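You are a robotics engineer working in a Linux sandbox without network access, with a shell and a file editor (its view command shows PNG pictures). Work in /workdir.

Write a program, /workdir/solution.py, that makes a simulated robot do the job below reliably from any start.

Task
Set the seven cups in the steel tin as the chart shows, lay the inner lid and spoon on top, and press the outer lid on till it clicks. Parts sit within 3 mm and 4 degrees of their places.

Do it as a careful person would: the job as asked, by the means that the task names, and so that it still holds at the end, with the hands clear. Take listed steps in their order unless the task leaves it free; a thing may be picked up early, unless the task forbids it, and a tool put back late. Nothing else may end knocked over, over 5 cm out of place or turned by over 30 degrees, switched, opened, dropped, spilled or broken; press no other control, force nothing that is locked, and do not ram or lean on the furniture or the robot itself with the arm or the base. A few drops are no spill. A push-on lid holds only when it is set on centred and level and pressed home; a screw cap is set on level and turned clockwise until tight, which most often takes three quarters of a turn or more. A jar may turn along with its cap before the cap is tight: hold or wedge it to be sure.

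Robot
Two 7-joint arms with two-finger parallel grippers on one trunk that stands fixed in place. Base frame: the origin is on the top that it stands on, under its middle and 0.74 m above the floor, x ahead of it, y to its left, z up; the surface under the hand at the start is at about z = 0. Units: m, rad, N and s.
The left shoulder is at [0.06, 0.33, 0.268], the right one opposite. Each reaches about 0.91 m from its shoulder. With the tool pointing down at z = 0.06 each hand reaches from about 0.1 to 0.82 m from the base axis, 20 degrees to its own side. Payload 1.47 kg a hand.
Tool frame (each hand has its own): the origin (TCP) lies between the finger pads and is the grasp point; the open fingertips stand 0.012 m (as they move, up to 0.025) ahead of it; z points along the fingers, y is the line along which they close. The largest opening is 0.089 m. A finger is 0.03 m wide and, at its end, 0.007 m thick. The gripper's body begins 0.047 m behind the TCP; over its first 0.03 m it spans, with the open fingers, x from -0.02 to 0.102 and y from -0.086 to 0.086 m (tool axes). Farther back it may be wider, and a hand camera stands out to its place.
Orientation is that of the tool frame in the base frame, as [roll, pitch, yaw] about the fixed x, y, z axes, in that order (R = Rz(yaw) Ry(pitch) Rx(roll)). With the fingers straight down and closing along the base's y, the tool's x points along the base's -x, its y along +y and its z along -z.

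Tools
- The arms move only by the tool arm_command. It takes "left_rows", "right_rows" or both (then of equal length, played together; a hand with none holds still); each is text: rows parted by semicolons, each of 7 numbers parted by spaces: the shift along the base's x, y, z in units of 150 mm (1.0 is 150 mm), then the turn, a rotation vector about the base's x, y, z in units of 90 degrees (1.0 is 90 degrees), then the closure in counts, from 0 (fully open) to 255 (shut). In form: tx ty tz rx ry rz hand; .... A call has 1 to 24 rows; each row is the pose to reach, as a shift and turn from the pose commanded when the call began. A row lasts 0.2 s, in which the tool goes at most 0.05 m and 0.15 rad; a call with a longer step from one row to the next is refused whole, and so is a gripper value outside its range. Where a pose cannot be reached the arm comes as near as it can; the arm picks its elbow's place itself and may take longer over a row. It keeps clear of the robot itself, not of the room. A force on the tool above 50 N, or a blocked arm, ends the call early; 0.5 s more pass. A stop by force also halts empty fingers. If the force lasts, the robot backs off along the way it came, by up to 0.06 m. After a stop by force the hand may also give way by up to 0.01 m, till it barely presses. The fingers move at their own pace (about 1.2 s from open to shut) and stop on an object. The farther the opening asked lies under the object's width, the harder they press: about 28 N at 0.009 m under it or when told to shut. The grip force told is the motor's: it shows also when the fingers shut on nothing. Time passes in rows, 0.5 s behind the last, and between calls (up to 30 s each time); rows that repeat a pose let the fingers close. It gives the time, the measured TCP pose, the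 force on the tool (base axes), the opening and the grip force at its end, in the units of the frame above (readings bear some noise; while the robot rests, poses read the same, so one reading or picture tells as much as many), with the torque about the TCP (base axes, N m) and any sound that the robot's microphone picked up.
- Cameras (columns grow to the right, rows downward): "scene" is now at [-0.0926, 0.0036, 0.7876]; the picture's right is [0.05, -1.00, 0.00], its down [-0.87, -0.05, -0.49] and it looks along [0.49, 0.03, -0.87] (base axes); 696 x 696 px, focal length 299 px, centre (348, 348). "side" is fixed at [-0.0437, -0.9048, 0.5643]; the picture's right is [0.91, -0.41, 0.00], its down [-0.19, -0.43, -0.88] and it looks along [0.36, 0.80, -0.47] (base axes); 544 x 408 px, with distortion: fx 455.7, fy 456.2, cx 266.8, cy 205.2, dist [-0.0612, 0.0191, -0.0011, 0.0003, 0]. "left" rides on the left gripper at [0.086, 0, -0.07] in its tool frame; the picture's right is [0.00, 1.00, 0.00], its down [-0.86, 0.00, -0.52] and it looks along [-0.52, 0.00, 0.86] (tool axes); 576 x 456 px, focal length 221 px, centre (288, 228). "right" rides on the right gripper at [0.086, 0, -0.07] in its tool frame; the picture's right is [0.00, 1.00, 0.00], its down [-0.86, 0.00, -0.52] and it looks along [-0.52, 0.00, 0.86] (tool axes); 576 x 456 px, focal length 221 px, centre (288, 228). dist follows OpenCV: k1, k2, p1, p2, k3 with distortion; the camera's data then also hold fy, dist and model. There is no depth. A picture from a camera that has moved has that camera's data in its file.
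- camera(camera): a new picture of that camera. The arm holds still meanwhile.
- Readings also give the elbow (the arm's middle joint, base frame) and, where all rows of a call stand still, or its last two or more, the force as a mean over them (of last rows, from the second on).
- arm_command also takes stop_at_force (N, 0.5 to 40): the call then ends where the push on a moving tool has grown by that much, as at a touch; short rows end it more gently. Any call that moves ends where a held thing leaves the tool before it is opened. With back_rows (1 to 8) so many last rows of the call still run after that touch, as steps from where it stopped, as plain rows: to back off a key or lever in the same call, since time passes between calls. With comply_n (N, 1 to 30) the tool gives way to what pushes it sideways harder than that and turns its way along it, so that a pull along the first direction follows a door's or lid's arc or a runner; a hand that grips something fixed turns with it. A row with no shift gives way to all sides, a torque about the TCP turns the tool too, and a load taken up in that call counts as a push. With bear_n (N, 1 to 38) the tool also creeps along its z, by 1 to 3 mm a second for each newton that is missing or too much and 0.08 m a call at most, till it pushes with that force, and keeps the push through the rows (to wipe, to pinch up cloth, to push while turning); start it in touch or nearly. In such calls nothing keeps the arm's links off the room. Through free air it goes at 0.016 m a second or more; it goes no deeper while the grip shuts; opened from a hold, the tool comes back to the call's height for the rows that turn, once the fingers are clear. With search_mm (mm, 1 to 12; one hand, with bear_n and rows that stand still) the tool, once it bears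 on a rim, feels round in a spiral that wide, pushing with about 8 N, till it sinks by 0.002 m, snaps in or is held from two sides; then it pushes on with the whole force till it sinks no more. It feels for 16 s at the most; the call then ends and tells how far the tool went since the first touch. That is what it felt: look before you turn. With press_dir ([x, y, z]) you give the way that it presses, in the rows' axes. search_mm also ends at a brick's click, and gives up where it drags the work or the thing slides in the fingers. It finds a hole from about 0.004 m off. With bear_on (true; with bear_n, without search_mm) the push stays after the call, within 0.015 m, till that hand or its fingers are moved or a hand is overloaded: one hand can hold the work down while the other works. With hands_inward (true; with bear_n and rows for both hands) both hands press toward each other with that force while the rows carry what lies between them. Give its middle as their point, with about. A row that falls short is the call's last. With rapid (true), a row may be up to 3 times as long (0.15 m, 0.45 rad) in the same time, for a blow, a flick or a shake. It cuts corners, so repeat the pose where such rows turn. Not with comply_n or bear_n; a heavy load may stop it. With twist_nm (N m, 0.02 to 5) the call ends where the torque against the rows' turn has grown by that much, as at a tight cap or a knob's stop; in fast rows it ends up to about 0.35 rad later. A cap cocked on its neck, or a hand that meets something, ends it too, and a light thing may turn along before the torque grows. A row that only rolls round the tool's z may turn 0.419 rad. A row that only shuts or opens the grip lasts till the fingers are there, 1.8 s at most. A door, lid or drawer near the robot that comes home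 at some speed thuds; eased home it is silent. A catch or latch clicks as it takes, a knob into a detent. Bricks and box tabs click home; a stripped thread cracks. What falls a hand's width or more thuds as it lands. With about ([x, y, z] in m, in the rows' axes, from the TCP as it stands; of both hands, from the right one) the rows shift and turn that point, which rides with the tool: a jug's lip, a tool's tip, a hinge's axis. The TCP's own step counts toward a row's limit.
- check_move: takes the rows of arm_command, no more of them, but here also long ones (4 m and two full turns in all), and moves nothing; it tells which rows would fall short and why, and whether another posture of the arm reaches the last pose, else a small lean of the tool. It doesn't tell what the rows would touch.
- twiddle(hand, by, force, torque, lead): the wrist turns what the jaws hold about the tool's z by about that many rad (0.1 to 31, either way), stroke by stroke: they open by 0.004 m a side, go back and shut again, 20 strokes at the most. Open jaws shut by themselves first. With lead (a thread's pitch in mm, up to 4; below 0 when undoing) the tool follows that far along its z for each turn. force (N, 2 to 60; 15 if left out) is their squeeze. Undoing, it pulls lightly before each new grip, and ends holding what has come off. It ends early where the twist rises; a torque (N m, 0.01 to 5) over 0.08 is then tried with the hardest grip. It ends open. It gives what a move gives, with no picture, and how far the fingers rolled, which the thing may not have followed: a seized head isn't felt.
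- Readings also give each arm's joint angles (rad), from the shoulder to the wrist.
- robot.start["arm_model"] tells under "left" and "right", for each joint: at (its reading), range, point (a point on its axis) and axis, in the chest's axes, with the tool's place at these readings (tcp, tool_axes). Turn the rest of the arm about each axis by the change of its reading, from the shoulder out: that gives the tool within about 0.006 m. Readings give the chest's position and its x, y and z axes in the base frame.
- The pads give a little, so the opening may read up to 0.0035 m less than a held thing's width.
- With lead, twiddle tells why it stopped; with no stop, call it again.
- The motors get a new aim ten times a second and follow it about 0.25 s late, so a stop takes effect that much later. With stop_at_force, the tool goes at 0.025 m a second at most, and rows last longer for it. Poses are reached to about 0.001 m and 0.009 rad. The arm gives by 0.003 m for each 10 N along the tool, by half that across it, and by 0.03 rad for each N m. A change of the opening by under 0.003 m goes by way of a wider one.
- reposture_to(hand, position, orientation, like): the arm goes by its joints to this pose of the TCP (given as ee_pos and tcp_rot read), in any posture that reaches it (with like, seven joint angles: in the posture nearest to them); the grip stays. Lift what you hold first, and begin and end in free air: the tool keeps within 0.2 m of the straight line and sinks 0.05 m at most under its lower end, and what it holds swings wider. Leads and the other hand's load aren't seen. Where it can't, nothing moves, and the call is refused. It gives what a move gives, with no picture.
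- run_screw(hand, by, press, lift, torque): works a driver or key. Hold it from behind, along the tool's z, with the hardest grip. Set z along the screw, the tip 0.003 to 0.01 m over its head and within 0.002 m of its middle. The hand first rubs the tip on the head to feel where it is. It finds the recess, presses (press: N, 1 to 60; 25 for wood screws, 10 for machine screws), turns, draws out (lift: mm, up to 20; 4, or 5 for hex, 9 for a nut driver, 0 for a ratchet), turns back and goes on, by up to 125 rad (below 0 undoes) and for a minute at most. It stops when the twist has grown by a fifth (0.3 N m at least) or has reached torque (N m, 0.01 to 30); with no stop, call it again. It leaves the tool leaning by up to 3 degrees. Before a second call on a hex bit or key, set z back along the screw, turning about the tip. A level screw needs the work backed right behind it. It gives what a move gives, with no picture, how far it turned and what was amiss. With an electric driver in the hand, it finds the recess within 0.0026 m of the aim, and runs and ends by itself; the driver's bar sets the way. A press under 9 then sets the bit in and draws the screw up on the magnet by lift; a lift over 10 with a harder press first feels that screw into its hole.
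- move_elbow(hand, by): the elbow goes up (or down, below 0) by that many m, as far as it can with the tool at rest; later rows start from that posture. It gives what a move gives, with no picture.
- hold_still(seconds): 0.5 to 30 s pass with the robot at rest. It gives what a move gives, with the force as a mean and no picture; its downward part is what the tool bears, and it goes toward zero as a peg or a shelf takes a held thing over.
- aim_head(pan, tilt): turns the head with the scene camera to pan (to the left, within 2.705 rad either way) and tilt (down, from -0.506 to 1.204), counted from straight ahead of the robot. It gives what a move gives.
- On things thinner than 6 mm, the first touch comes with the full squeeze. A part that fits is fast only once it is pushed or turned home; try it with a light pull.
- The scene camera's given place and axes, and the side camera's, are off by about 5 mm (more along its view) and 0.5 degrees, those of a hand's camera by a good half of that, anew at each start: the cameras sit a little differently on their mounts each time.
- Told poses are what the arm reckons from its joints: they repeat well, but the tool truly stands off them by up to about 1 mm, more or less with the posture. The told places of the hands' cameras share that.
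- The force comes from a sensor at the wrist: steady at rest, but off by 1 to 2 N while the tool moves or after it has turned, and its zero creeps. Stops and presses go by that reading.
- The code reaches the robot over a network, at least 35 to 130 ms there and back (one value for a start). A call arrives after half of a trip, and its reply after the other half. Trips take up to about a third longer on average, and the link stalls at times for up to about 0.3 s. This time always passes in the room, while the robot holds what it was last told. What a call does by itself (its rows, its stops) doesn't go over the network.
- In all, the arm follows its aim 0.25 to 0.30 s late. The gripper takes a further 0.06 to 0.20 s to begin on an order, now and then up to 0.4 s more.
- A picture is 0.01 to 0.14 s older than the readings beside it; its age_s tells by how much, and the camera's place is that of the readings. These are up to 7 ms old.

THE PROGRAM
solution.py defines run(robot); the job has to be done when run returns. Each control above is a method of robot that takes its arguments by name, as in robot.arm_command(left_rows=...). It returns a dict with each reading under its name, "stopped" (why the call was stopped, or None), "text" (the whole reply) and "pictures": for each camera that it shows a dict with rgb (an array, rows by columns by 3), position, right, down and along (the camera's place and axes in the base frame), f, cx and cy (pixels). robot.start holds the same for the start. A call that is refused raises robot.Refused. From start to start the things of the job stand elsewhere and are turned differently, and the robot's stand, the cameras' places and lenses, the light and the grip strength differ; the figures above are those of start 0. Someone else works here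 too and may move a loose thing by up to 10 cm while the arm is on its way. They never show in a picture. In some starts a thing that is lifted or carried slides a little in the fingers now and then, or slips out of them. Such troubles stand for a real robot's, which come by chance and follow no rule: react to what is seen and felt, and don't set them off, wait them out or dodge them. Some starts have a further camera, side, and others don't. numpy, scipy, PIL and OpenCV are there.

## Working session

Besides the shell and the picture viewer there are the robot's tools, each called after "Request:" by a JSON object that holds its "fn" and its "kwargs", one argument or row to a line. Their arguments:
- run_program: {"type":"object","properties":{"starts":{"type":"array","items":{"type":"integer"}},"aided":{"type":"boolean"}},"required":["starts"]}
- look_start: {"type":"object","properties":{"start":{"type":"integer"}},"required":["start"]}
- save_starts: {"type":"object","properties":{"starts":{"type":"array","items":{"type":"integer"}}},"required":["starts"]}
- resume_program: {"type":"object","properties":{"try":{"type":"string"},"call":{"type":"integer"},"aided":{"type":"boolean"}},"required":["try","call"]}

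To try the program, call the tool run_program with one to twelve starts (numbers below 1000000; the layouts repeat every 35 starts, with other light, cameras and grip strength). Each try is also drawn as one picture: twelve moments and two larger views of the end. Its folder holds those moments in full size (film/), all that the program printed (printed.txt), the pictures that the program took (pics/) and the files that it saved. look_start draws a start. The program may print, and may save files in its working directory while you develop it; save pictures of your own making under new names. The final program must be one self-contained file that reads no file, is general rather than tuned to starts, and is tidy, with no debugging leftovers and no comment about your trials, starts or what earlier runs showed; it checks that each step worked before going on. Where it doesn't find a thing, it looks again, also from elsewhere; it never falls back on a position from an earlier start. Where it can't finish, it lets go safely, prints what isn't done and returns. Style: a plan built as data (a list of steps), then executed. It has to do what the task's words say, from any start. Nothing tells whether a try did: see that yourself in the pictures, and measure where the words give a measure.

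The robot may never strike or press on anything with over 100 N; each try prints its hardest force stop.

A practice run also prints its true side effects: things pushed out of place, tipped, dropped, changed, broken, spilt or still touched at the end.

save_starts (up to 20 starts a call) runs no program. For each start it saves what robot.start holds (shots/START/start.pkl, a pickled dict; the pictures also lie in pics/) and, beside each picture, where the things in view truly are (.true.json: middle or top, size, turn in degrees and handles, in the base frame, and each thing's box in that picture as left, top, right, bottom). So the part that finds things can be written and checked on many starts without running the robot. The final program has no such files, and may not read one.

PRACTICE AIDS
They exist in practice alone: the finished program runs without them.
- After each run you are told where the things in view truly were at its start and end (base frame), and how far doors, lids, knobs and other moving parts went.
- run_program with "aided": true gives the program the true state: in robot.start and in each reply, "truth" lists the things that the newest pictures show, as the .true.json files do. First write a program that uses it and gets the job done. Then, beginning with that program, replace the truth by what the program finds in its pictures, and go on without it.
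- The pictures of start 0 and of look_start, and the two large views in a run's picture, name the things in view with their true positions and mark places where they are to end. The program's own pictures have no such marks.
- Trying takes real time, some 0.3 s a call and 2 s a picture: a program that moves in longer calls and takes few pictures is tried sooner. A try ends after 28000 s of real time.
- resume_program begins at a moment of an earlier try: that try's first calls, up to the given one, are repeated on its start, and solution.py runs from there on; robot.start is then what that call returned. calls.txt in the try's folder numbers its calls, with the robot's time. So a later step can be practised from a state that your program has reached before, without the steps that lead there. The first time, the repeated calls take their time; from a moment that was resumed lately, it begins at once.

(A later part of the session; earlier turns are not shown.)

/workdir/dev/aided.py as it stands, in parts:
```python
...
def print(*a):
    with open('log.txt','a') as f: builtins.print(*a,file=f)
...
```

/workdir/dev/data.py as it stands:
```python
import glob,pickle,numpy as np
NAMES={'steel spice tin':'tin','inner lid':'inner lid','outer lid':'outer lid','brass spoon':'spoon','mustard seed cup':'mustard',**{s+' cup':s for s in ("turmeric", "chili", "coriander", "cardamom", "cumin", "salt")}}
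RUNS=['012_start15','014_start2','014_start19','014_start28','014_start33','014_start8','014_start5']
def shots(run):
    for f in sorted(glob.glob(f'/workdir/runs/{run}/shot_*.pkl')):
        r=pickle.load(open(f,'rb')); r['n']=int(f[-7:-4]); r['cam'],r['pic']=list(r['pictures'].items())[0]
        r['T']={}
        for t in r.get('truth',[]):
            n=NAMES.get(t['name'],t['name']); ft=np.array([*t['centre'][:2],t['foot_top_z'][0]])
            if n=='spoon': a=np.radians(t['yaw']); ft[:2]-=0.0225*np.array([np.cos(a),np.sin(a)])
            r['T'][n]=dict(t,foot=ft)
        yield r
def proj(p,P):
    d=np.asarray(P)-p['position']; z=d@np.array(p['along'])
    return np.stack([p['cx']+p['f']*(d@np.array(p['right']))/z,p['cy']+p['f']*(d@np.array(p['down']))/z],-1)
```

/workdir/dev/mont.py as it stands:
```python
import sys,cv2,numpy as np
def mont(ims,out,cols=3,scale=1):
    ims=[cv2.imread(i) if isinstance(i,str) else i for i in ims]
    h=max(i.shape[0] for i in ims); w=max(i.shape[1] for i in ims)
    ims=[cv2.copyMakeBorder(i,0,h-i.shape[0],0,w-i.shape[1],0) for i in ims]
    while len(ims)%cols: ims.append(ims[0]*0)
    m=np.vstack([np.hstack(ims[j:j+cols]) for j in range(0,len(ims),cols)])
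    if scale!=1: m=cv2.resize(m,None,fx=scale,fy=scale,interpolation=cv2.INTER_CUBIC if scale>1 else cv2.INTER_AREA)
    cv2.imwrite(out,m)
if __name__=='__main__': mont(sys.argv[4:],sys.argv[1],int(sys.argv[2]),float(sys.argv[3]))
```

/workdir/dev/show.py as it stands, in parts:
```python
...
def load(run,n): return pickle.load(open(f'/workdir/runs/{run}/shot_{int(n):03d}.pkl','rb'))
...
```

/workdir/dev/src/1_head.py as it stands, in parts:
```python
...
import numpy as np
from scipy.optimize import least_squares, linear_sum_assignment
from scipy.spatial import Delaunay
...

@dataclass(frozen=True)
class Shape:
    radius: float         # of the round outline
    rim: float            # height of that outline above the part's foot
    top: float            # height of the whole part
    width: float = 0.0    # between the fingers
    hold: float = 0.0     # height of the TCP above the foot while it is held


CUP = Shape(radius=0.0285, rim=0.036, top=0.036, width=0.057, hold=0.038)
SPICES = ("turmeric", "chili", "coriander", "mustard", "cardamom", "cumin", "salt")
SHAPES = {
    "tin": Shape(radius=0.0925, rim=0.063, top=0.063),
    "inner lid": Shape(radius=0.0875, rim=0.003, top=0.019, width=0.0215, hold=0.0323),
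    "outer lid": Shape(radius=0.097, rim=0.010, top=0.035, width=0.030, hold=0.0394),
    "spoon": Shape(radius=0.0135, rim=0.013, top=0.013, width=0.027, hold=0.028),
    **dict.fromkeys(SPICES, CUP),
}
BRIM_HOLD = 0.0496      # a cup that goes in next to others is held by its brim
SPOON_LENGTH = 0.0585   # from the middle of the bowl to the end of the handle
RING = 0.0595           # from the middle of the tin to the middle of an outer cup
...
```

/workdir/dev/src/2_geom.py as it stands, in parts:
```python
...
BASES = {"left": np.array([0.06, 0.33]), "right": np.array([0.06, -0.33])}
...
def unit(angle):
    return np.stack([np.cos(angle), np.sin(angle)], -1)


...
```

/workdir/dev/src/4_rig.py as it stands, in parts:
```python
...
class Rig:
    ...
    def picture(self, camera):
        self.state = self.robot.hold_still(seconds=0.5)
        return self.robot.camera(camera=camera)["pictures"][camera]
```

View /workdir/view/a.png

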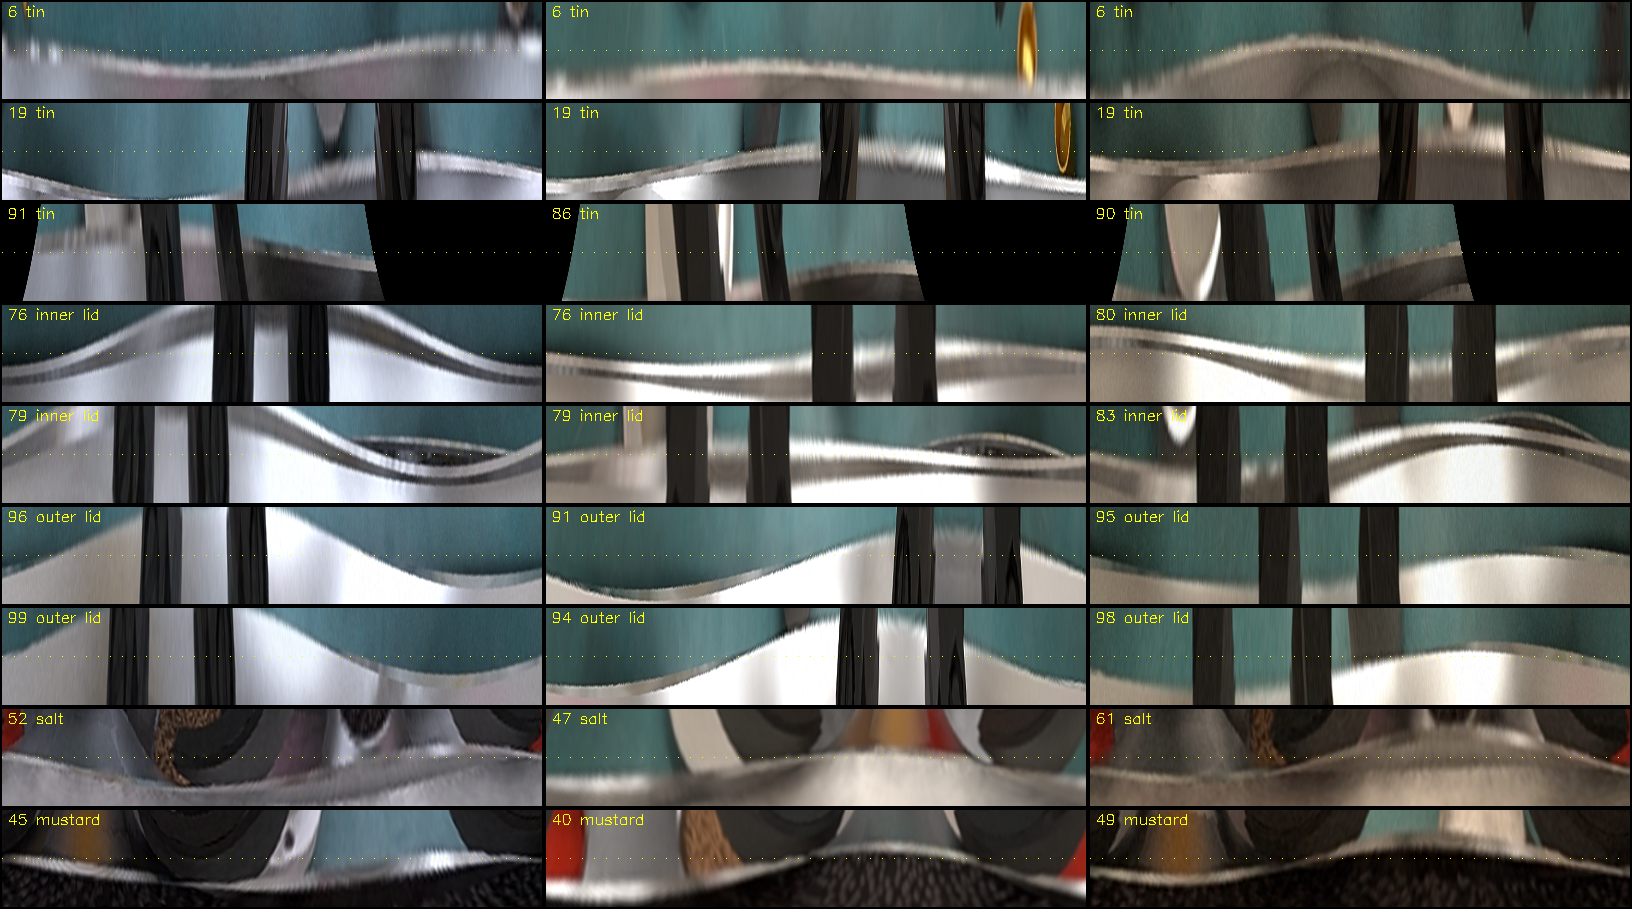

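```bash
cd /workdir && cat > dev/src/3_vision.py <<'E'


# ---------------------------------------------------------------- seeing

class View:
    """A picture and its camera. mount shifts and turns the camera in its own axes."""

    def __init__(self, picture, mount):
        self.picture = picture
        self.rgb = picture["rgb"].astype(np.float32)
        self.centre = np.array([picture["cx"], picture["cy"]]) - 0.5
        self.set_mount(mount)

    def set_mount(self, mount):
        axes = np.array([self.picture[name] for name in ("right", "down", "along")]).T
        self.position = self.picture["position"] + axes @ mount[:3]
        self.axes = axes @ Rotation.from_rotvec(mount[3:]).as_matrix()

    def pixels(self, points):
        local = (points - self.position) @ self.axes
        return self.centre + self.picture["f"] * local[..., :2] / np.maximum(local[..., 2:], 1e-3)

    def points(self, pixels, z):
        """Where the rays through these pixels come to the height z."""
        rays = np.insert((pixels - self.centre) / self.picture["f"], 2, 1, axis=-1) @ self.axes.T
        return self.position + rays * (z - self.position[2]) / rays[..., 2:]

    def sample(self, image, points, outside=cv2.BORDER_REPLICATE):
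        pixels = np.clip(self.pixels(points), -9, 9999).astype(np.float32)
        return cv2.remap(image, np.atleast_3d(pixels), None, cv2.INTER_LINEAR, borderMode=outside)

    def pixel_size(self, point):
        return np.linalg.norm(point - self.position) / self.picture["f"]


@dataclass
class Rim:
    middle: np.ndarray
    radius: float
    share: float            # of the whole circle that shows as an edge
    pixels: np.ndarray


def rim_edges(view, middle, radii, rays, filled):
    """How steeply the red falls outward at each radius and ray, as at the outer edge of steel."""
    fan = unit(np.arctan2(rays[:, 1], rays[:, 0])[:, None] + np.linspace(-0.025, 0.025, 5)).reshape(-1, 2)
    points = middle + np.insert(radii[:, None, None] * fan, 2, 0, axis=-1)
    strip = view.sample(view.rgb, points).reshape(len(radii), len(rays), -1, 3).mean(2)
    step = radii[1] - radii[0]
    per_pixel = view.pixel_size(middle) / step
    slope = gaussian_filter1d(strip, 0.6 * per_pixel, axis=0, order=1, mode="nearest") * per_pixel
    edges = np.clip(-slope[..., 0], 0, None)
    if filled:      # the blue rises from a spice to the rim
        edges += np.clip(np.roll(slope[..., 2], round(RIM_WIDTH / step), axis=0), 0, None)
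    return edges


def find_rim(view, guess, radius, reach, stretch, filled=False):
    """The level circle within reach of the guess, with a radius that is off by stretch at most."""
    rays, step = unit(np.linspace(0, 2 * np.pi, 96, endpoint=False)), 0.00025
    span = 1.5 * reach + stretch + 0.003
    radii = np.arange(max(radius - span, 0.004), radius + span, step)
    edges = rim_edges(view, guess, radii, rays, filled)
    votes = maximum_filter1d(edges / (edges + 10), 3, axis=0)
    shifts = np.array(list(product(np.arange(-reach, reach + 1e-6, 0.00075), repeat=2)))
    sizes = radius + np.arange(-stretch, stretch + 1e-6, 0.0005)
    along = shifts @ rays.T
    across = (shifts**2).sum(1)[:, None] - along**2
    ends = along + np.sqrt(np.clip(sizes[:, None, None]**2 - across, 0, None))
    rows = np.clip(((ends - radii[0]) / step).round().astype(int), 0, len(radii) - 1)
    size, shift = np.unravel_index(votes[rows, np.arange(len(rays))].sum(-1).argmax(), rows.shape[:2])
    circle = np.r_[guess[:2] + shifts[shift], sizes[size]]
    for window in (0.0016, 0.001):
        middle = np.r_[circle[:2], guess[2]]
        radii = circle[2] + np.arange(-40, 41) * 0.0001
        near = np.abs(radii - circle[2]) < window
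        edges = rim_edges(view, middle, radii, rays, filled)[near]
        peaks = edges.argmax(0)
        good = (edges.max(0) > 4) & (peaks > 0) & (peaks < len(edges) - 1)
        points = circle[:2] + (radii[near][peaks, None] * rays)[good]

        def errors(circle):
            return np.r_[np.linalg.norm(points - circle[:2], axis=1) - circle[2], 0.3 * (circle[2] - radius)] * 1000

        circle = least_squares(errors, circle, loss="cauchy", f_scale=0.3, x_scale=0.001).x
    points = points[np.abs(errors(circle)[:-1]) < 0.6]
    return Rim(np.r_[circle[:2], guess[2]], circle[2], len(points) / len(rays),
               view.pixels(np.insert(points, 2, guess[2], axis=1)))


def fit_mount(views, rims, shape):
    """The camera's mount that puts these rims, seen from all round, on one true circle."""
    def errors(x):
        misses = [x[:6] / MOUNT_SPREAD]
        for view, rim in zip(views, rims):
            view.set_mount(x[:6])
            points = view.points(rim.pixels, rim.middle[2])[:, :2]
            misses.append((np.linalg.norm(points - x[6:], axis=1) - shape.radius) / 0.0008)
        return np.concatenate(misses)

    start = np.r_[np.zeros(6), np.mean([rim.middle[:2] for rim in rims], 0)]
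    x = least_squares(errors, start, loss="soft_l1", x_scale=0.001).x
    return x[:6], np.r_[x[6:], 0]


RIM_WIDTH = 0.0015
MOUNT_SPREAD = np.repeat([0.003, 0.005], 3)
E
sed -i 's/^from scipy.optimize/from scipy.ndimage import gaussian_filter1d, maximum_filter1d\nfrom scipy.optimize/' dev/src/1_head.py
cat > dev/lib.py <<'E'
import glob
exec(''.join(open(f).read() for f in sorted(glob.glob('/workdir/dev/src/*.py'))))
from data import *
from mont import mont
np.set_printoptions(precision=2, suppress=True, linewidth=190)
def mounts(S):
    M={'scene':np.zeros(6)}
    for cam in BASES:
        C=[r for r in S if r['cam']==cam and r['where'] in('calibrate','<listcomp>')]
        g=C[0]['T']['tin']['foot']+[0,0,.063]; m=np.zeros(6); 
        for reach,stretch in((.014,.005),(.004,.002)):
            V=[View(r['pic'],m) for r in C]; rims=[find_rim(v,g,.0925,reach,stretch) for v in V]
            m,foot=fit_mount(V,rims,SHAPES['tin']); g=foot+[0,0,.063]
        M[cam]=m; M[cam,'tin']=foot-C[0]['T']['tin']['foot']; M[cam,'share']=[r.share for r in rims]
    return M
E
cat > dev/v1.py <<'E'
from lib import *
import time
rng=np.random.default_rng(0); import collections
E=collections.defaultdict(list)
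for run in RUNS:
    S=list(shots(run)); t=time.time(); M=mounts(S)
    for cam in BASES: print(run,cam,M[cam]*1000,M[cam,'tin'][:2]*1000,np.array(M[cam,'share']))
    for r in S:
        if r['cam']=='scene' or r['where'] not in('pick','aim','pack'): continue
        v=View(r['pic'],M[r['cam']]); load=r['load'] and r['load'][0]
        pose=np.array(r['state'][r['cam']+'_ee_pos'])
        for part,t in r['T'].items():
            if part not in SHAPES or part=='spoon': continue
            sh=SHAPES[part]; d=np.linalg.norm(t['foot'][:2]-pose[:2])
            if part==load: kind='held'
            elif part=='tin' and d<.08 and not(load and 'lid' in load) and t['foot'][2]<.01 and r['T'].get('outer lid',t)['foot'][2]<.01: kind=r['where']
            elif d<.02 and r['where'] in('pick','pack') and not load and not(part in SPICES and r['T'].get('inner lid',t)['foot'][2]>.02): kind=r['where']
            else: continue
            c=t['foot']+[0,0,sh.rim]; g=c+np.r_[rng.uniform(-.005,.005,2),0]
            rim=find_rim(v,g,sh.radius,.008,.003 if kind=='held' else .001,part in SPICES)
            e=rim.middle-c; u=v.position[:2]-pose[:2]; u/=np.linalg.norm(u)
            E[part,kind].append([e[:2]@u*1000,e[:2]@[-u[1],u[0]]*1000,(rim.radius-sh.radius)*1000,rim.share,RUNS.index(run),r['n']])
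for k in sorted(E):
    a=np.array(E[k]); w=np.argmax(np.hypot(a[:,0],a[:,1])); print(f"{k[0]:10}{k[1]:5}",len(a),'mean',a[:,:4].mean(0),'sd',a[:,:3].std(0),'minshare',a[:,3].min().round(2),'worst',a[w])
E
cd dev && time python v1.py
```

```text
012_start15 left [ 0.66  3.69 -3.4   6.28 -0.51 -0.31] [-0.23 -0.66] [0.84 0.96 1.   0.99]
012_start15 right [-3.13 -0.49  1.19  7.98 -1.53  0.04] [-1.29  1.51] [1.   0.95 1.   0.78]
014_start2 left [ 1.04 -1.51 -1.26  4.31 -2.1  -2.07] [-0.97 -0.93] [0.98 0.96 1.   1.  ]
014_start2 right [-2.4  -0.11 -7.23  5.7  -0.89 -0.08] [ 0.25 -1.44] [1. 1. 1. 1.]
014_start19 left [-0.52  0.54 -3.03  1.34  0.18 -0.58] [ 0.76 -1.33] [0.98 1.   1.   0.99]
014_start19 right [-0.59  4.33 -5.44  4.56  1.44  1.09] [-1.25 -1.13] [1.   1.   1.   0.97]
014_start28 left [0.5  2.23 2.22 0.24 1.55 0.69] [ 0.13 -0.62] [0.9  0.98 1.   0.96]
014_start28 right [ 0.44  0.11 -0.85 -2.28 -2.67 -1.38] [-0.13 -0.56] [0.98 0.89 0.8  0.96]
014_start33 left [-0.88  2.3  -5.4   4.42 -1.95 -1.01] [ 0.3  -0.49] [0.85 0.92 1.   0.98]
014_start33 right [ 2.26 -0.71 -4.33  7.23 -1.61 -1.42] [0.09 0.15] [0.99 1.   1.   0.91]
014_start8 left [ 0.21  2.32 -1.5   2.35  6.93  3.04] [-0.45 -0.72] [0.99 0.97 0.99 1.  ]
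014_start8 right [ 0.9   1.15 -1.02  1.22 -0.1  -0.05] [-1.43 -0.22] [0.99 1.   1.   0.99]
014_start5 left [-1.38  4.08 -2.07 -1.59 -0.91 -0.2 ] [0.4  0.03] [0.85 0.98 1.   0.98]
014_start5 right [-0.26 -1.35 -1.77  4.34  0.71  0.71] [0.06 0.61] [1.   0.96 0.97 0.85]
cardamom  held  37 mean [-2.33  0.23  0.67  0.91] sd [2.1  0.74 0.32] minshare 0.57 worst [-9.54  0.13  2.19  0.77  4.   51.  ]
cardamom  pack  7 mean [0.06 0.08 0.42 0.75] sd [0.38 0.54 0.4 ] minshare 0.69 worst [ 0.94 -0.79  1.03  0.79  1.   60.  ]
cardamom  pick  24 mean [-0.22  0.26  0.4   0.97] sd [0.7  0.68 0.1 ] minshare 0.89 worst [ 1.41  1.22  0.31  0.92  0.   58.  ]
chili     held  35 mean [-1.66  0.24  0.53  0.97] sd [0.89 0.77 0.15] minshare 0.84 worst [-3.68 -0.69  0.56  0.91  5.   24.  ]
chili     pack  7 mean [0.6  0.28 1.14 0.7 ] sd [0.46 0.59 0.13] minshare 0.64 worst [ 1.43  1.07  1.14  0.72  2.   32.  ]
chili     pick  23 mean [-0.1   0.18  0.31  0.97] sd [0.89 0.97 0.13] minshare 0.9 worst [ 1.1   1.95  0.17  0.99  0.   25.  ]
coriander held  40 mean [-1.25 -0.14  0.56  0.9 ] sd [1.72 1.63 0.43] minshare 0.22 worst [-9.9   0.69  2.34  0.25  0.   72.  ]
coriander pack  7 mean [-0.   -0.14 -0.13  0.74] sd [0.98 0.82 0.43] minshare 0.49 worst [-1.36 -1.62  0.01  0.85  5.   72.  ]
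coriander pick  24 mean [0.25 0.62 0.28 0.92] sd [1.   0.75 0.13] minshare 0.62 worst [ 3.03  2.03  0.06  0.71  0.   70.  ]
cumin     held  32 mean [-1.72  0.12  0.63  0.97] sd [0.84 0.53 0.19] minshare 0.74 worst [-4.33  0.35  1.08  0.77  2.   35.  ]
cumin     pack  7 mean [0.49 0.53 0.6  0.69] sd [0.51 0.73 0.21] minshare 0.58 worst [ 1.04  1.74  0.7   0.58  5.   39.  ]
cumin     pick  18 mean [-0.31  0.02  0.41  0.97] sd [0.68 0.56 0.05] minshare 0.9 worst [-1.55 -0.12  0.48  0.91  2.   39.  ]
inner lid held  28 mean [-1.57 -0.11 -0.2   0.74] sd [0.84 1.   1.01] minshare 0.47 worst [-2.18 -3.06  2.32  0.47  6.   80.  ]
inner lid pack  22 mean [-0.76  0.05 -0.43  0.51] sd [6.39 1.91 1.37] minshare 0.16 worst [-13.24   1.51  -3.52   0.59   0.   111.  ]
inner lid pick  14 mean [ 0.81 -0.08 -0.79  0.69] sd [1.65 0.63 0.56] minshare 0.53 worst [ 3.32  0.89 -0.73  0.57  3.   84.  ]
mustard   held  32 mean [-1.64  0.15  0.51  0.96] sd [0.89 0.58 0.17] minshare 0.81 worst [-4.27  0.75  0.97  0.84  6.   42.  ]
mustard   pack  7 mean [0.56 0.23 0.66 0.85] sd [0.61 0.97 0.11] minshare 0.71 worst [ 1.55  1.9   0.5   0.86  0.   50.  ]
mustard   pick  18 mean [0.05 0.24 0.42 0.97] sd [0.82 0.7  0.09] minshare 0.9 worst [-1.92 -0.3   0.44  0.96  5.   41.  ]
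outer lid held  32 mean [-3.29  0.14  2.06  0.71] sd [0.94 0.85 0.64] minshare 0.54 worst [-4.83  1.39  1.53  0.67  5.   94.  ]
outer lid pack  7 mean [-0.97  0.13  0.56  0.65] sd [0.7  0.83 0.15] minshare 0.56 worst [ -1.79  -1.37   0.76   0.78   1.   100.  ]
outer lid pick  16 mean [-1.5   0.33 -0.36  0.76] sd [1.13 0.69 0.57] minshare 0.59 worst [-3.52  0.78  0.18  0.86  5.   90.  ]
salt      held  30 mean [-1.61  0.04  0.68  0.82] sd [1.49 0.7  0.4 ] minshare 0.58 worst [-6.18  0.54  1.64  0.66  6.   54.  ]
salt      pack  7 mean [-0.15  0.27 -0.31  0.72] sd [0.44 1.   0.44] minshare 0.41 worst [-0.82  2.39 -1.39  0.41  0.   57.  ]
salt      pick  16 mean [-0.15 -0.09  0.    0.85] sd [1.11 0.55 0.42] minshare 0.7 worst [ 2.9   0.54 -1.5   0.72  0.   51.  ]
tin       aim   114 mean [-0.5   0.06  0.68  0.63] sd [1.23 0.93 0.39] minshare 0.26 worst [-3.82  0.05  1.59  0.66  5.   31.  ]
tin       pack  85 mean [ 0.13 -0.03  0.41  0.78] sd [1.   0.82 0.94] minshare 0.29 worst [ 2.67 -0.29  0.88  0.3   5.   95.  ]
turmeric  held  28 mean [-1.72  0.31  0.65  0.95] sd [0.79 0.63 0.2 ] minshare 0.84 worst [-2.92  0.87  1.04  0.92  5.   19.  ]
turmeric  pack  14 mean [0.29 0.04 0.4  0.84] sd [0.83 0.71 0.63] minshare 0.68 worst [ 2.23  1.43  0.65  0.74  0.   24.  ]
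turmeric  pick  15 mean [-0.42  0.37  0.14  0.96] sd [0.91 0.72 0.16] minshare 0.9 worst [-2.64  0.71  0.16  0.99  2.   15.  ]
real	0m30.612s
user	0m29.545s
sys	0m0.967s
```

```bash
cd /workdir/dev && cat > v2.py <<'E'
from lib import *
from scipy.sparse import lil_matrix
KINDS=['tin','cup','inner lid','outer lid']
obs=[]; cams={}; objs={}; M0=[]; O0=[]
for run in RUNS:
    S=list(shots(run)); M=mounts(S)
    for r in S:
        if r['cam']=='scene': continue
        v=View(r['pic'],M[r['cam']]); load=r['load'] and r['load'][0]
        pose=np.array(r['state'][r['cam']+'_ee_pos'])
        for part,t in r['T'].items():
            if part not in SHAPES or part=='spoon' or t['foot'][2]>.002 or t['tilt']: continue
            sh=SHAPES[part]; d=np.linalg.norm(t['foot'][:2]-pose[:2])
            if part=='tin':
                if d>.08 or (load and 'lid' in load) or r['T'].get('outer lid',t)['foot'][2]>.01: continue
            elif d>.02: continue
            rim=find_rim(v,t['foot']+[0,0,sh.rim],sh.radius,.005,.003,False)
            if rim.share<.55: continue
            ck=cams.setdefault((run,r['cam']),len(cams))
            if ck==len(M0): M0.append(M[r['cam']])
            ok=objs.setdefault((run,r['cam'],part,tuple(t['foot'].round(3))),len(objs))
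            if ok==len(O0): O0.append(t['foot'][:2])
            obs.append((v,rim.pixels[::3],ck,ok,KINDS.index(part if part in KINDS else 'cup'),r['n'],part))
nc,no=len(cams),len(objs); print(len(obs),nc,no)
x0=np.r_[np.ravel(M0),np.ravel(O0),.0925,.063,.0285,.036,.0875,.003,.097,.01,0]
def parts(x):
    m=x[:6*nc].reshape(-1,6); o=x[6*nc:6*nc+2*no].reshape(-1,2); s=x[-9:-1].reshape(4,2); out=[]
    for v,px,c,k,kind,*_ in obs:
        v.set_mount(m[c]); P=v.points(px,s[kind,1]); ps=np.linalg.norm(P-v.position,axis=1)/221
        out.append((np.linalg.norm(P[:,:2]-o[k],axis=1)-s[kind,0]-x[-1]*1000*ps)/.001)
    return out,m,o,s
def err(x):
    out,m,o,s=parts(x); return np.r_[np.concatenate(out),(m/MOUNT_SPREAD).ravel(),(o-O0).ravel()/.0015]
n=len(err(x0)); J=lil_matrix((n,len(x0))); i=0
for v,px,c,k,kind,*_ in obs:
    sl=slice(i,i+len(px)); J[sl,6*c:6*c+6]=1; J[sl,6*nc+2*k:6*nc+2*k+2]=1; J[sl,len(x0)-9+2*kind:len(x0)-7+2*kind]=1; J[sl,-1]=1; i+=len(px)
for j in range(6*nc+2*no): J[i+j,j]=1
res=least_squares(err,x0,jac_sparsity=J,loss='soft_l1',f_scale=.7,x_scale=.001,max_nfev=40,diff_step=None)
out,m,o,s=parts(res.x); print(s*1000,'bias px',res.x[-1]*1000); print(m*1000,m.mean(0)*1000,m.std(0)*1000)
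for k in range(4): print(KINDS[k],np.sqrt(np.mean(np.concatenate([e for e,ob in zip(out,obs) if ob[4]==k])**2)))
pickle.dump({k:m[i] for k,i in cams.items()},open('mounts.pkl','wb'))
E
time python v2.py
```

```text
472 14 130
[[91.43 61.93]
 [28.14 35.93]
 [92.35 -6.32]
 [93.29 12.34]] bias px 0.10787216600599739
[[ 0.75  2.16 -0.29  2.58 -1.14  0.7 ]
 [-2.47 -0.98  4.26  8.29 -5.27  5.56]
 [ 0.67 -3.6   1.87 -2.23 -0.8  -0.34]
 [-2.43 -0.42 -4.26  6.76 -0.71 -0.23]
 [ 0.48  0.15 -0.45  1.98 -4.24  0.64]
 [-1.49  3.8  -2.31  5.31  5.48 -3.06]
 [ 0.16  1.71  5.17  1.03  2.99  1.84]
 [ 0.85  0.19  2.    0.4  -5.38  4.28]
 [-1.55  1.21 -2.78  1.89  1.3  -2.14]
 [ 2.9  -1.56 -1.46  5.94 -4.92  0.27]
 [ 0.17 -0.44  1.33 -7.15  7.43  1.74]
 [ 0.65  0.83  2.04  2.63  1.12 -4.6 ]
 [-0.83  2.84  1.06 -4.03 -4.29  6.15]
 [-0.27 -1.62  1.33  5.79  0.07  4.25]] [-0.17  0.3   0.54  2.08 -0.6   1.08] [1.41 1.9  2.55 4.18 3.89 3.06]
tin 0.33344843051752293
cup 0.9322409441645002
inner lid 1.797622543612431
outer lid 0.5601090831168108
real	0m39.408s
user	0m40.027s
sys	0m3.871s
```

```bash
cd /workdir/dev && cat > v3.py <<'E'
from lib import *
MM=pickle.load(open('mounts.pkl','rb'))
def strip(v,c,R,u,w=0.008):
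    a=u+np.linspace(-np.pi,np.pi,540); rho=R+np.linspace(w,-w,129)
    P=np.stack([c[0]+rho[:,None]*np.cos(a),c[1]+rho[:,None]*np.sin(a),c[2]+0*rho[:,None]*a],-1)
    im=v.sample(v.rgb,P)[...,::-1].astype('u1').copy()
    im[64,::12]=(0,0,255); im[48,::36]=im[80,::36]=(0,255,255); return im
ims=[]
for run in ['014_start2','014_start33','014_start5']:
    S=list(shots(run)); row=[]
    def get(where,k,load): return [r for r in S if r['where']==where and (r['load'] and r['load'][0]==load)][k]
    a=get('pick',0,'inner lid'); b=get('pick',0,'outer lid')
    for r,part,R,h in [(S[a['n']-2],'inner lid',.0875,.006),(a,'inner lid',.0875,.006),(S[get('aim',-1,'inner lid')['n']+1],'inner lid',.0875,.006),(S[b['n']-2],'outer lid',.094,.012),(S[b['n']-1],'outer lid',.094,.012),(b,'outer lid',.094,.012),(get('aim',1,'turmeric'),'tin',.0915,.062)]:
        v=View(r['pic'],MM[run,r['cam']]); c=r['T'][part]['foot']+[0,0,h]; d=v.position-c
        im=strip(v,c,R,np.arctan2(d[1],d[0])); cv2.putText(im,f"{r['n']} {part}",(5,14),0,.5,(0,255,255),1); row.append(cv2.copyMakeBorder(im,2,2,2,2,0))
    ims.append(np.vstack(row))
cv2.imwrite('../view/a.png',np.hstack(ims))
E
python v3.py
```

```text
(no output)
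```

View /workdir/view/a.png

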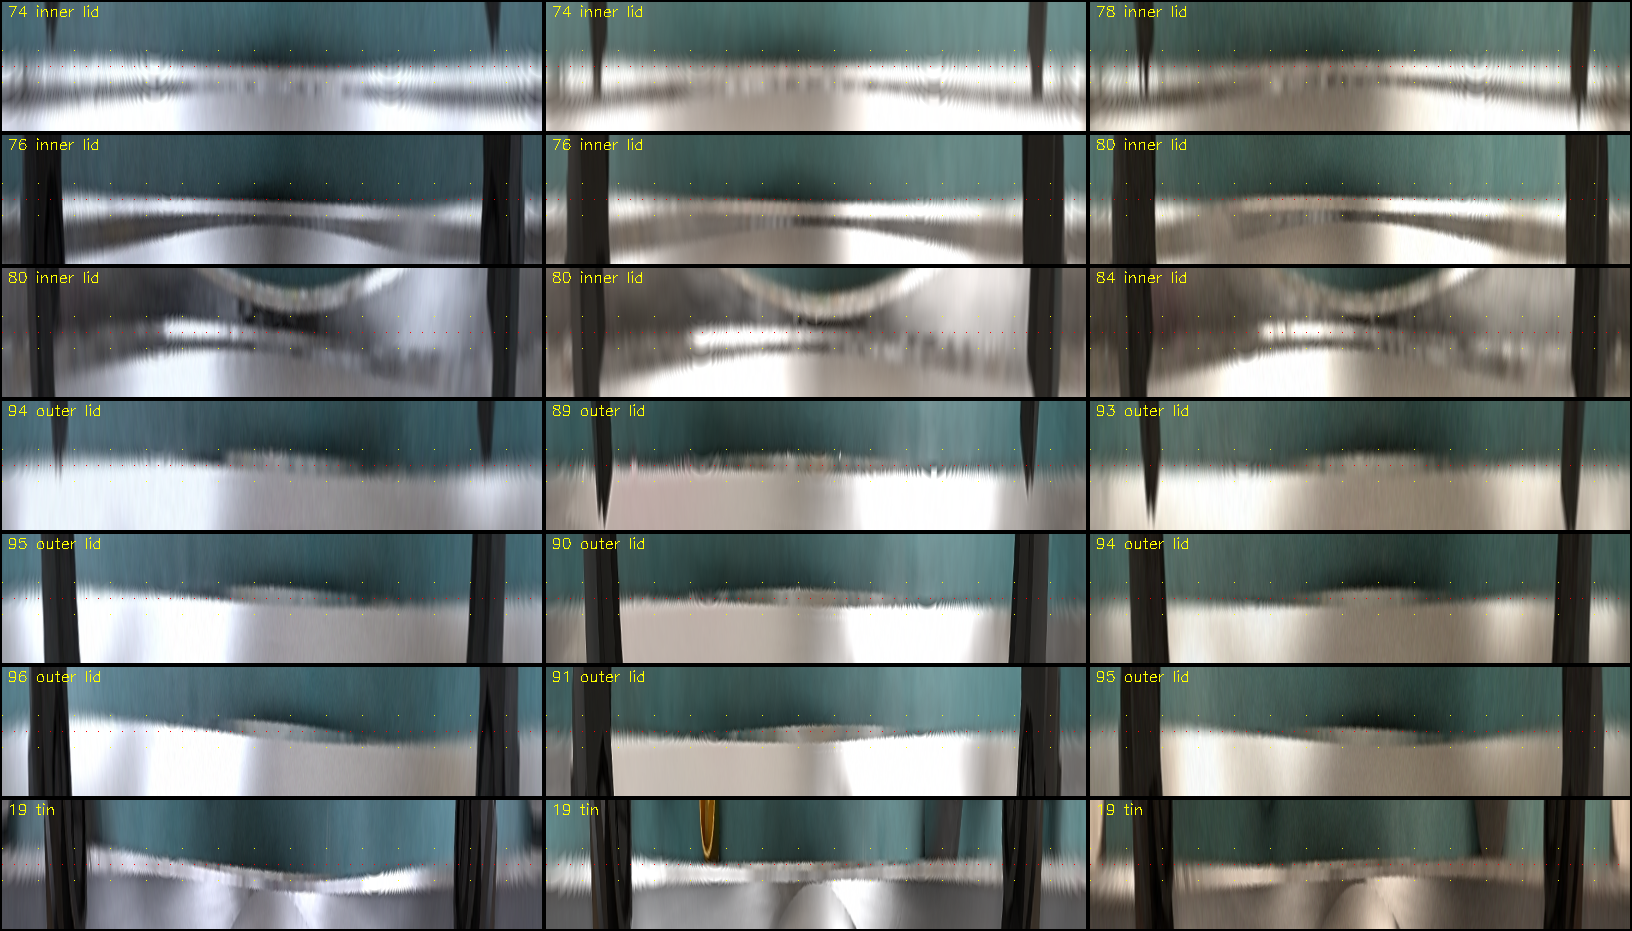

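```bash
cd /workdir/dev && python - <<'E'
import re
p='src/1_head.py'; s=open(p).read()
a=s.index('@dataclass(frozen=True)\nclass Shape'); b=s.index('BRIM_HOLD =')
s=s[:a]+'''@dataclass(frozen=True)
class Shape:
    radius: float         # of the whole outline
    edge: float           # radius of the circle by which a camera finds it
    rim: float            # height of that circle above the part's foot
    top: float            # height of the whole part
    width: float = 0.0    # between the fingers
    hold: float = 0.0     # height of the TCP above the foot while it is held


CUP = Shape(radius=0.0285, edge=0.0285, rim=0.036, top=0.036, width=0.057, hold=0.038)
SPICES = ("turmeric", "chili", "coriander", "mustard", "cardamom", "cumin", "salt")
SHAPES = {
    "tin": Shape(radius=0.0925, edge=0.0916, rim=0.062, top=0.063),
    "inner lid": Shape(radius=0.0875, edge=0.0875, rim=0.006, top=0.019, width=0.0215, hold=0.0323),
    "outer lid": Shape(radius=0.097, edge=0.0935, rim=0.012, top=0.035, width=0.030, hold=0.0394),
    "spoon": Shape(radius=0.0135, edge=0.0135, rim=0.013, top=0.013, width=0.027, hold=0.028),
    **dict.fromkeys(SPICES, CUP),
}
'''+s[b:]
open(p,'w').write(s)
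p='src/3_vision.py'; s=open(p).read()
s=s.replace('''        self.set_mount(mount)

''','''        self.set_mount(mount)
        self.smooth = cv2.GaussianBlur(self.rgb, (0, 0), 0.8)
        red, green, blue = np.moveaxis(self.smooth, -1, 0)
        self.mat = ((red < 0.39 * (green + blue)) & (green > 28) & (blue > 0.75 * green)).astype(np.float32)

''',1)
s=s.replace('''def rim_edges(view, middle, radii, rays, filled):''','''def rim_edges(view, middle, radii, rays, part):''')
s=s.replace('''    if filled:      # the blue rises from a spice to the rim
        edges += np.clip(np.roll(slope[..., 2], round(RIM_WIDTH / step), axis=0), 0, None)
    return edges
''','''    if part in SPICES and part != "salt":      # the blue rises from the spice to the rim
        edges += np.clip(np.roll(slope[..., 2], round(RIM_WIDTH / step), axis=0), 0, None)
    return edges
''')
s=s.replace('reach, stretch, filled=False):','reach, stretch, part=None):').replace('rays, filled)','rays, part)')
s=s.replace('''    votes = maximum_filter1d(edges / (edges + 10), 3, axis=0)
''','''    votes = maximum_filter1d(edges / (edges + 10), 3, axis=0)
    if part and part not in SPICES:     # the outermost edge has the mat beside it
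        beside = (radii + 3 * view.pixel_size(guess))[:, None, None] * rays
        votes *= 0.4 + view.sample(view.mat, guess + np.insert(beside, 2, 0, axis=-1))
''')
s=s.replace("- shape.radius) / 0.0008","- shape.edge) / 0.0008")
open(p,'w').write(s)
E
sed -i "s/g=C\[0\]\['T'\]\['tin'\]\['foot'\]+\[0,0,.063\]/g=C[0]['T']['tin']['foot']+[0,0,SHAPES['tin'].rim]/; s/find_rim(v,g,.0925,reach,stretch)/find_rim(v,g,SHAPES['tin'].edge,reach,stretch,'tin')/; s/g=foot+\[0,0,.063\]/g=foot+[0,0,SHAPES['tin'].rim]/" lib.py
sed -i "s/KINDS=.*/KINDS=['tin','cup','inner lid','outer lid','salt']/; s/sh.radius,.005,.003,False/sh.edge,.005,.002,part/; s/.0925,.063,.0285,.036,.0875,.003,.097,.01,0\]/.0916,.062,.0285,.036,.0875,.006,.0935,.012,.0285,.036,0]/; s/x\[-9:-1\].reshape(4,2)/x[-11:-1].reshape(5,2)/; s/len(x0)-9+/len(x0)-11+/; s/len(x0)-7+/len(x0)-9+/; s/range(4): print/range(5): print/; s/x\[-1\]\*1000\*ps/0*ps/; s/print(m\*1000,/print(/" v2.py
sed -i "s/elif d>.02: continue/elif d>.02 or (part==load and part in SPICES and 0): continue/" v2.py; python v2.py
```

```text
Shell command timed out.
Tool interaction exceeded 880.0 seconds.
```

```bash

```

```text
(no output)
```

```bash
cd /workdir/dev && ps aux --sort=-%cpu | head -5; free -m; cat v2.py | head -40; grep -n "part" src/3_vision.py | head -20; tail -12 lib.py
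```

```text
USER       PID %CPU %MEM    VSZ   RSS TTY      STAT START   TIME COMMAND
root        51  6.5  0.0      0     0 ?        S    06:01  13:12 [kswapd0]
root         1  0.3  0.3  67580 13036 ?        S<Ll 06:01   0:44 /process_api --firecracker-init --addr 0.0.0.0:2024 --max-ws-buffer-size 32768 --block-local-connections --log-vsock-port 5002 --control-vsock-port 5001 --listen-vsock-port 2024 --tcp-readiness-only --auth-required
root       353  0.1  0.0      0     0 ?        I<   06:01   0:23 [kworker/1:1H-kblockd]
               total        used        free      shared  buff/cache   available
Mem:            3984         277        3801          13          59        3707
Swap:              0           0           0
from lib import *
from scipy.sparse import lil_matrix
KINDS=['tin','cup','inner lid','outer lid','salt']
obs=[]; cams={}; objs={}; M0=[]; O0=[]
for run in RUNS:
    S=list(shots(run)); M=mounts(S)
    for r in S:
        if r['cam']=='scene': continue
        v=View(r['pic'],M[r['cam']]); load=r['load'] and r['load'][0]
        pose=np.array(r['state'][r['cam']+'_ee_pos'])
        for part,t in r['T'].items():
            if part not in SHAPES or part=='spoon' or t['foot'][2]>.002 or t['tilt']: continue
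            sh=SHAPES[part]; d=np.linalg.norm(t['foot'][:2]-pose[:2])
            if part=='tin':
                if d>.08 or (load and 'lid' in load) or r['T'].get('outer lid',t)['foot'][2]>.01: continue
            elif d>.02 or (part==load and part in SPICES and 0): continue
            rim=find_rim(v,t['foot']+[0,0,sh.rim],sh.edge,.005,.002,part)
            if rim.share<.55: continue
            ck=cams.setdefault((run,r['cam']),len(cams))
            if ck==len(M0): M0.append(M[r['cam']])
            ok=objs.setdefault((run,r['cam'],part,tuple(t['foot'].round(3))),len(objs))
            if ok==len(O0): O0.append(t['foot'][:2])
            obs.append((v,rim.pixels[::3],ck,ok,KINDS.index(part if part in KINDS else 'cup'),r['n'],part))
nc,no=len(cams),len(objs); print(len(obs),nc,no)
x0=np.r_[np.ravel(M0),np.ravel(O0),.0916,.062,.0285,.036,.0875,.006,.0935,.012,.0285,.036,0]
def parts(x):
    m=x[:6*nc].reshape(-1,6); o=x[6*nc:6*nc+2*no].reshape(-1,2); s=x[-11:-1].reshape(5,2); out=[]
    for v,px,c,k,kind,*_ in obs:
        v.set_mount(m[c]); P=v.points(px,s[kind,1]); ps=np.linalg.norm(P-v.position,axis=1)/221
        out.append((np.linalg.norm(P[:,:2]-o[k],axis=1)-s[kind,0]-0*ps)/.001)
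    return out,m,o,s
def err(x):
    out,m,o,s=parts(x); return np.r_[np.concatenate(out),(m/MOUNT_SPREAD).ravel(),(o-O0).ravel()/.0015]
n=len(err(x0)); J=lil_matrix((n,len(x0))); i=0
for v,px,c,k,kind,*_ in obs:
    sl=slice(i,i+len(px)); J[sl,6*c:6*c+6]=1; J[sl,6*nc+2*k:6*nc+2*k+2]=1; J[sl,len(x0)-11+2*kind:len(x0)-9+2*kind]=1; J[sl,-1]=1; i+=len(px)
for j in range(6*nc+2*no): J[i+j,j]=1
res=least_squares(err,x0,jac_sparsity=J,loss='soft_l1',f_scale=.7,x_scale=.001,max_nfev=40,diff_step=None)
out,m,o,s=parts(res.x); print(s*1000,'bias px',res.x[-1]*1000); print(m.mean(0)*1000,m.std(0)*1000)
for k in range(5): print(KINDS[k],np.sqrt(np.mean(np.concatenate([e for e,ob in zip(out,obs) if ob[4]==k])**2)))
47:def rim_edges(view, middle, radii, rays, part):
56:    if part in SPICES and part != "salt":      # the blue rises from the spice to the rim
61:def find_rim(view, guess, radius, reach, stretch, part=None):
66:    edges = rim_edges(view, guess, radii, rays, part)
68:    if part and part not in SPICES:     # the outermost edge has the mat beside it
83:        edges = rim_edges(view, middle, radii, rays, part)[near]
from mont import mont
np.set_printoptions(precision=2, suppress=True, linewidth=190)
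def mounts(S):
    M={'scene':np.zeros(6)}
    for cam in BASES:
        C=[r for r in S if r['cam']==cam and r['where'] in('calibrate','<listcomp>')]
        g=C[0]['T']['tin']['foot']+[0,0,SHAPES['tin'].rim]; m=np.zeros(6); 
        for reach,stretch in((.014,.005),(.004,.002)):
            V=[View(r['pic'],m) for r in C]; rims=[find_rim(v,g,SHAPES['tin'].edge,reach,stretch,'tin') for v in V]
            m,foot=fit_mount(V,rims,SHAPES['tin']); g=foot+[0,0,SHAPES['tin'].rim]
        M[cam]=m; M[cam,'tin']=foot-C[0]['T']['tin']['foot']; M[cam,'share']=[r.share for r in rims]
    return M
```

```bash
cd /workdir/dev && cat > py <<'E'
#!/bin/bash
ulimit -v 3000000; export OPENBLAS_NUM_THREADS=1 OMP_NUM_THREADS=1 MALLOC_ARENA_MAX=2; exec timeout 500 python "$@"
E
chmod +x py; sed -i "s/            obs.append((v,/            import copy; w=copy.copy(v); w.rgb=w.smooth=w.mat=None; w.picture={k:x for k,x in v.picture.items() if k!='rgb'}\n            obs.append((w,/" v2.py; time ./py v2.py
```

```text
481 14 134
[[91.48 62.32]
 [28.4  35.46]
 [87.86  5.61]
 [93.48 12.71]
 [27.86 36.67]] bias px 0.0
[-0.17  0.48  0.31  2.01 -0.62  1.05] [1.39 1.8  2.49 3.05 3.77 3.13]
tin 0.33576479826402184
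cup 0.2988763039251254
inner lid 0.27841675148303907
outer lid 0.6156843720673804
salt 0.7258425860938098
real	0m32.289s
user	0m30.458s
sys	0m0.978s
```

```bash
cd /workdir/dev && sed -i 's/edge=0.0285, rim=0.036, top=0.036/edge=0.0284, rim=0.0355, top=0.036/; s/edge=0.0916, rim=0.062,/edge=0.0915, rim=0.0623,/; s/edge=0.0875, rim=0.006,/edge=0.0878, rim=0.0056,/; s/edge=0.0935, rim=0.012,/edge=0.0935, rim=0.0126,/' src/1_head.py && cat > v1.py <<'E'
from lib import *
rng=np.random.default_rng(0); import collections
E=collections.defaultdict(list)
for run in RUNS:
    S=list(shots(run)); M=mounts(S)
    for r in S:
        if r['cam']=='scene' or r['where'] not in('pick','aim','pack'): continue
        v=View(r['pic'],M[r['cam']]); load=r['load'] and r['load'][0]
        pose=np.array(r['state'][r['cam']+'_ee_pos'])
        for part,t in r['T'].items():
            if part not in SHAPES or part=='spoon': continue
            sh=SHAPES[part]; d=np.linalg.norm(t['foot'][:2]-pose[:2]); closed=r['T'].get('outer lid',{'foot':[0,0,0]})['foot'][2]>.01
            if part==load: kind='held'
            elif closed and part!='outer lid': continue
            elif part=='tin' and d<.08 and not(load and 'lid' in load): kind=r['where']
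            elif d<.02 and r['where'] in('pick','pack') and not load and not(part in SPICES and r['T'].get('inner lid',t)['foot'][2]>.02): kind=r['where']
            else: continue
            c=t['foot']+[0,0,sh.rim]; g=c+np.r_[rng.uniform(-.003,.003,2),0]
            if kind=='held': g[2]+=rng.uniform(-.004,.004)
            if (part,kind)==('inner lid','pack'):
                c=t['foot']+[0,0,.003]; g[2]=c[2]; rim=find_rim(v,g,.0845,.005,.001); edge=.0845
            else: rim=find_rim(v,g,sh.edge,.009 if kind=='held' else .008,.1*sh.edge if kind=='held' else .001,part); edge=sh.edge
            m=rim.middle
            if kind=='held': m=v.position+(m-v.position)*edge/rim.radius
            e=m-c
            u=v.position[:2]-pose[:2]; u/=np.linalg.norm(u)
            E['cup' if part in SPICES and part!='salt' else part,kind].append([e[:2]@u*1000,e[:2]@[-u[1],u[0]]*1000,e[2]*1000 if kind=='held' else (rim.radius-edge)*1000,rim.share,RUNS.index(run),r['n']])
for k in sorted(E):
    a=np.array(E[k]); w=np.argsort(-np.hypot(a[:,0],a[:,1])); print(f"{k[0]:10}{k[1]:5}",len(a),'mean',a[:,:4].mean(0),'sd',a[:,:3].std(0),'minshare',a[:,3].min().round(2),'worst',a[w[0]],a[w[1]])
E
time ./py v1.py
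```

```text
cup       held  204 mean [-0.5   0.12 -0.08  0.95] sd [1.65 1.13 0.49] minshare 0.26 worst [-20.22 -12.77  -2.73   0.28   0.    72.  ] [-7.03  0.36 -0.81  0.64  4.   52.  ]
cup       pack  49 mean [0.36 0.11 0.3  0.77] sd [0.73 0.77 0.48] minshare 0.51 worst [ 2.24  1.42  0.44  0.74  0.   24.  ] [ 1.58  1.87  0.3   0.89  0.   50.  ]
cup       pick  122 mean [0.09 0.29 0.04 0.96] sd [0.73 0.77 0.12] minshare 0.62 worst [ 1.91  2.06 -0.08  0.68  0.   70.  ] [ 1.77  2.05 -0.33  0.62  0.   71.  ]
inner lid held  28 mean [-0.12 -0.16  0.68  0.8 ] sd [0.56 0.62 0.58] minshare 0.72 worst [ 0.57  1.36 -0.7   0.84  2.   82.  ] [-0.78 -1.02  1.05  0.72  5.   78.  ]
inner lid pack  15 mean [ 1.1  -0.4   0.31  0.7 ] sd [1.24 0.82 0.49] minshare 0.42 worst [  4.04   1.17   1.18   0.51   0.   104.  ] [ 2.86 -1.48  1.    0.42  1.   93.  ]
inner lid pick  14 mean [-0.02  0.09  0.11  0.93] sd [0.68 0.58 0.29] minshare 0.86 worst [ 1.05  1.25 -0.37  1.    2.   79.  ] [ 0.67  1.29 -0.61  0.88  2.   80.  ]
outer lid held  32 mean [1.08 0.13 0.76 0.7 ] sd [0.91 0.83 0.58] minshare 0.57 worst [  2.61   1.07   0.57   0.7    0.   110.  ] [  2.31   1.33   0.92   0.72   0.   109.  ]
outer lid pack  7 mean [0.89 0.14 0.65 0.69] sd [1.02 0.82 0.25] minshare 0.59 worst [  2.16   1.53   0.72   0.66   0.   111.  ] [  1.81  -0.23   0.59   0.67   2.   100.  ]
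outer lid pick  16 mean [0.42 0.29 0.25 0.73] sd [0.67 0.71 0.43] minshare 0.61 worst [ 1.36  0.85  0.17  0.66  2.   95.  ] [ 1.24 -0.77  0.49  0.61  4.   89.  ]
salt      held  30 mean [-0.25  0.08  0.11  0.79] sd [1.06 0.64 1.  ] minshare 0.48 worst [-2.23 -1.04 -0.08  0.73  5.   49.  ] [ 2.06 -0.2   1.27  0.73  2.   57.  ]
salt      pack  7 mean [ 0.    0.11 -0.3   0.72] sd [0.38 0.65 0.04] minshare 0.6 worst [ 0.34  1.16 -0.26  0.6   0.   57.  ] [-0.09  1.01 -0.29  0.62  6.   62.  ]
salt      pick  16 mean [ 0.01 -0.08 -0.28  0.85] sd [1.02 0.54 0.37] minshare 0.66 worst [ 2.86  0.56 -1.69  0.73  0.   51.  ] [-1.67 -0.   -0.03  0.71  6.   52.  ]
tin       aim   114 mean [-0.09  0.04  0.23  0.63] sd [0.91 0.84 0.29] minshare 0.28 worst [-1.26  1.96  0.15  0.57  0.   67.  ] [ 0.91  2.13  0.39  0.46  0.   49.  ]
tin       pack  78 mean [ 0.14 -0.04  0.09  0.82] sd [0.79 0.8  0.18] minshare 0.6 worst [-1.17  1.65  0.19  0.76  0.   69.  ] [ 0.53  1.93  0.16  0.75  0.   50.  ]
real	0m25.508s
user	0m24.633s
sys	0m0.967s
```

```bash
cd /workdir/dev && cat >> lib.py <<'E'
def load(run,n):
    return next(r for r in shots(run) if r['n']==n)
MM=pickle.load(open('/workdir/dev/mounts.pkl','rb'))
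def view_of(run,r): return View(r['pic'],MM.get((run,r['cam']),np.zeros(6)))
def crop(v,px,c,half,scale,label=''):
    x,y=np.clip(np.round(c).astype(int),half,np.array(v.rgb.shape[1::-1])-half)-half
    im=cv2.resize(v.picture['rgb'][y:y+2*half,x:x+2*half,::-1],None,fx=scale,fy=scale,interpolation=cv2.INTER_CUBIC)
    for p in px: cv2.circle(im,tuple(np.round((p-[x,y]+.5)*scale-.5).astype(int).tolist()),1,(255,0,255),-1)
    cv2.putText(im,label,(5,16),0,.55,(0,255,255),2); return im
E
cat > v4.py <<'E'
from lib import *
ims=[]
for k,n,part in((0,72,'coriander'),(4,52,'cardamom'),(4,51,'cardamom'),(5,49,'salt'),(0,51,'salt'),(0,24,'turmeric'),(0,110,'outer lid'),(0,104,'inner lid')):
    r=load(RUNS[k],n); v=view_of(RUNS[k],r); sh=SHAPES[part]; c=r['T'][part]['foot']+[0,0,sh.rim]
    if part=='inner lid': c[2]-=.0026; rim=find_rim(v,c,.0845,.005,.001)
    else: rim=find_rim(v,c,sh.edge,.009,.1*sh.edge if r['load'] else .001,part)
    print(part,r['T'][part]['tilt'],(rim.middle-c)*1000,rim.radius*1000,rim.share)
    ims.append(crop(v,rim.pixels,v.pixels(c),*((80,2.5) if part in SPICES else (200,1)),f'{k} {n} {part}'))
mont(ims,'../view/a.png',4)
E
./py v4.py
```

```text
coriander 0 [-1.41 -1.85  0.  ] 28.867824056349388 0.23958333333333334
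cardamom 0 [-2.67 -0.97  0.  ] 27.6170057363264 0.6041666666666666
cardamom 0 [-2.03 -0.87  0.  ] 27.142394814699518 0.6354166666666666
salt 0 [-1.86  0.13  0.  ] 28.234949758674023 0.7395833333333334
salt 0 [2.61 1.02 0.  ] 26.67988262118394 0.7083333333333334
turmeric 0 [-0.6   2.45  0.  ] 28.83021523797816 0.7708333333333334
outer lid 0 [-0.33  2.26  0.  ] 93.96604644846077 0.6770833333333334
inner lid 0 [0.29 4.08 0.  ] 85.56253723942788 0.5208333333333334
```

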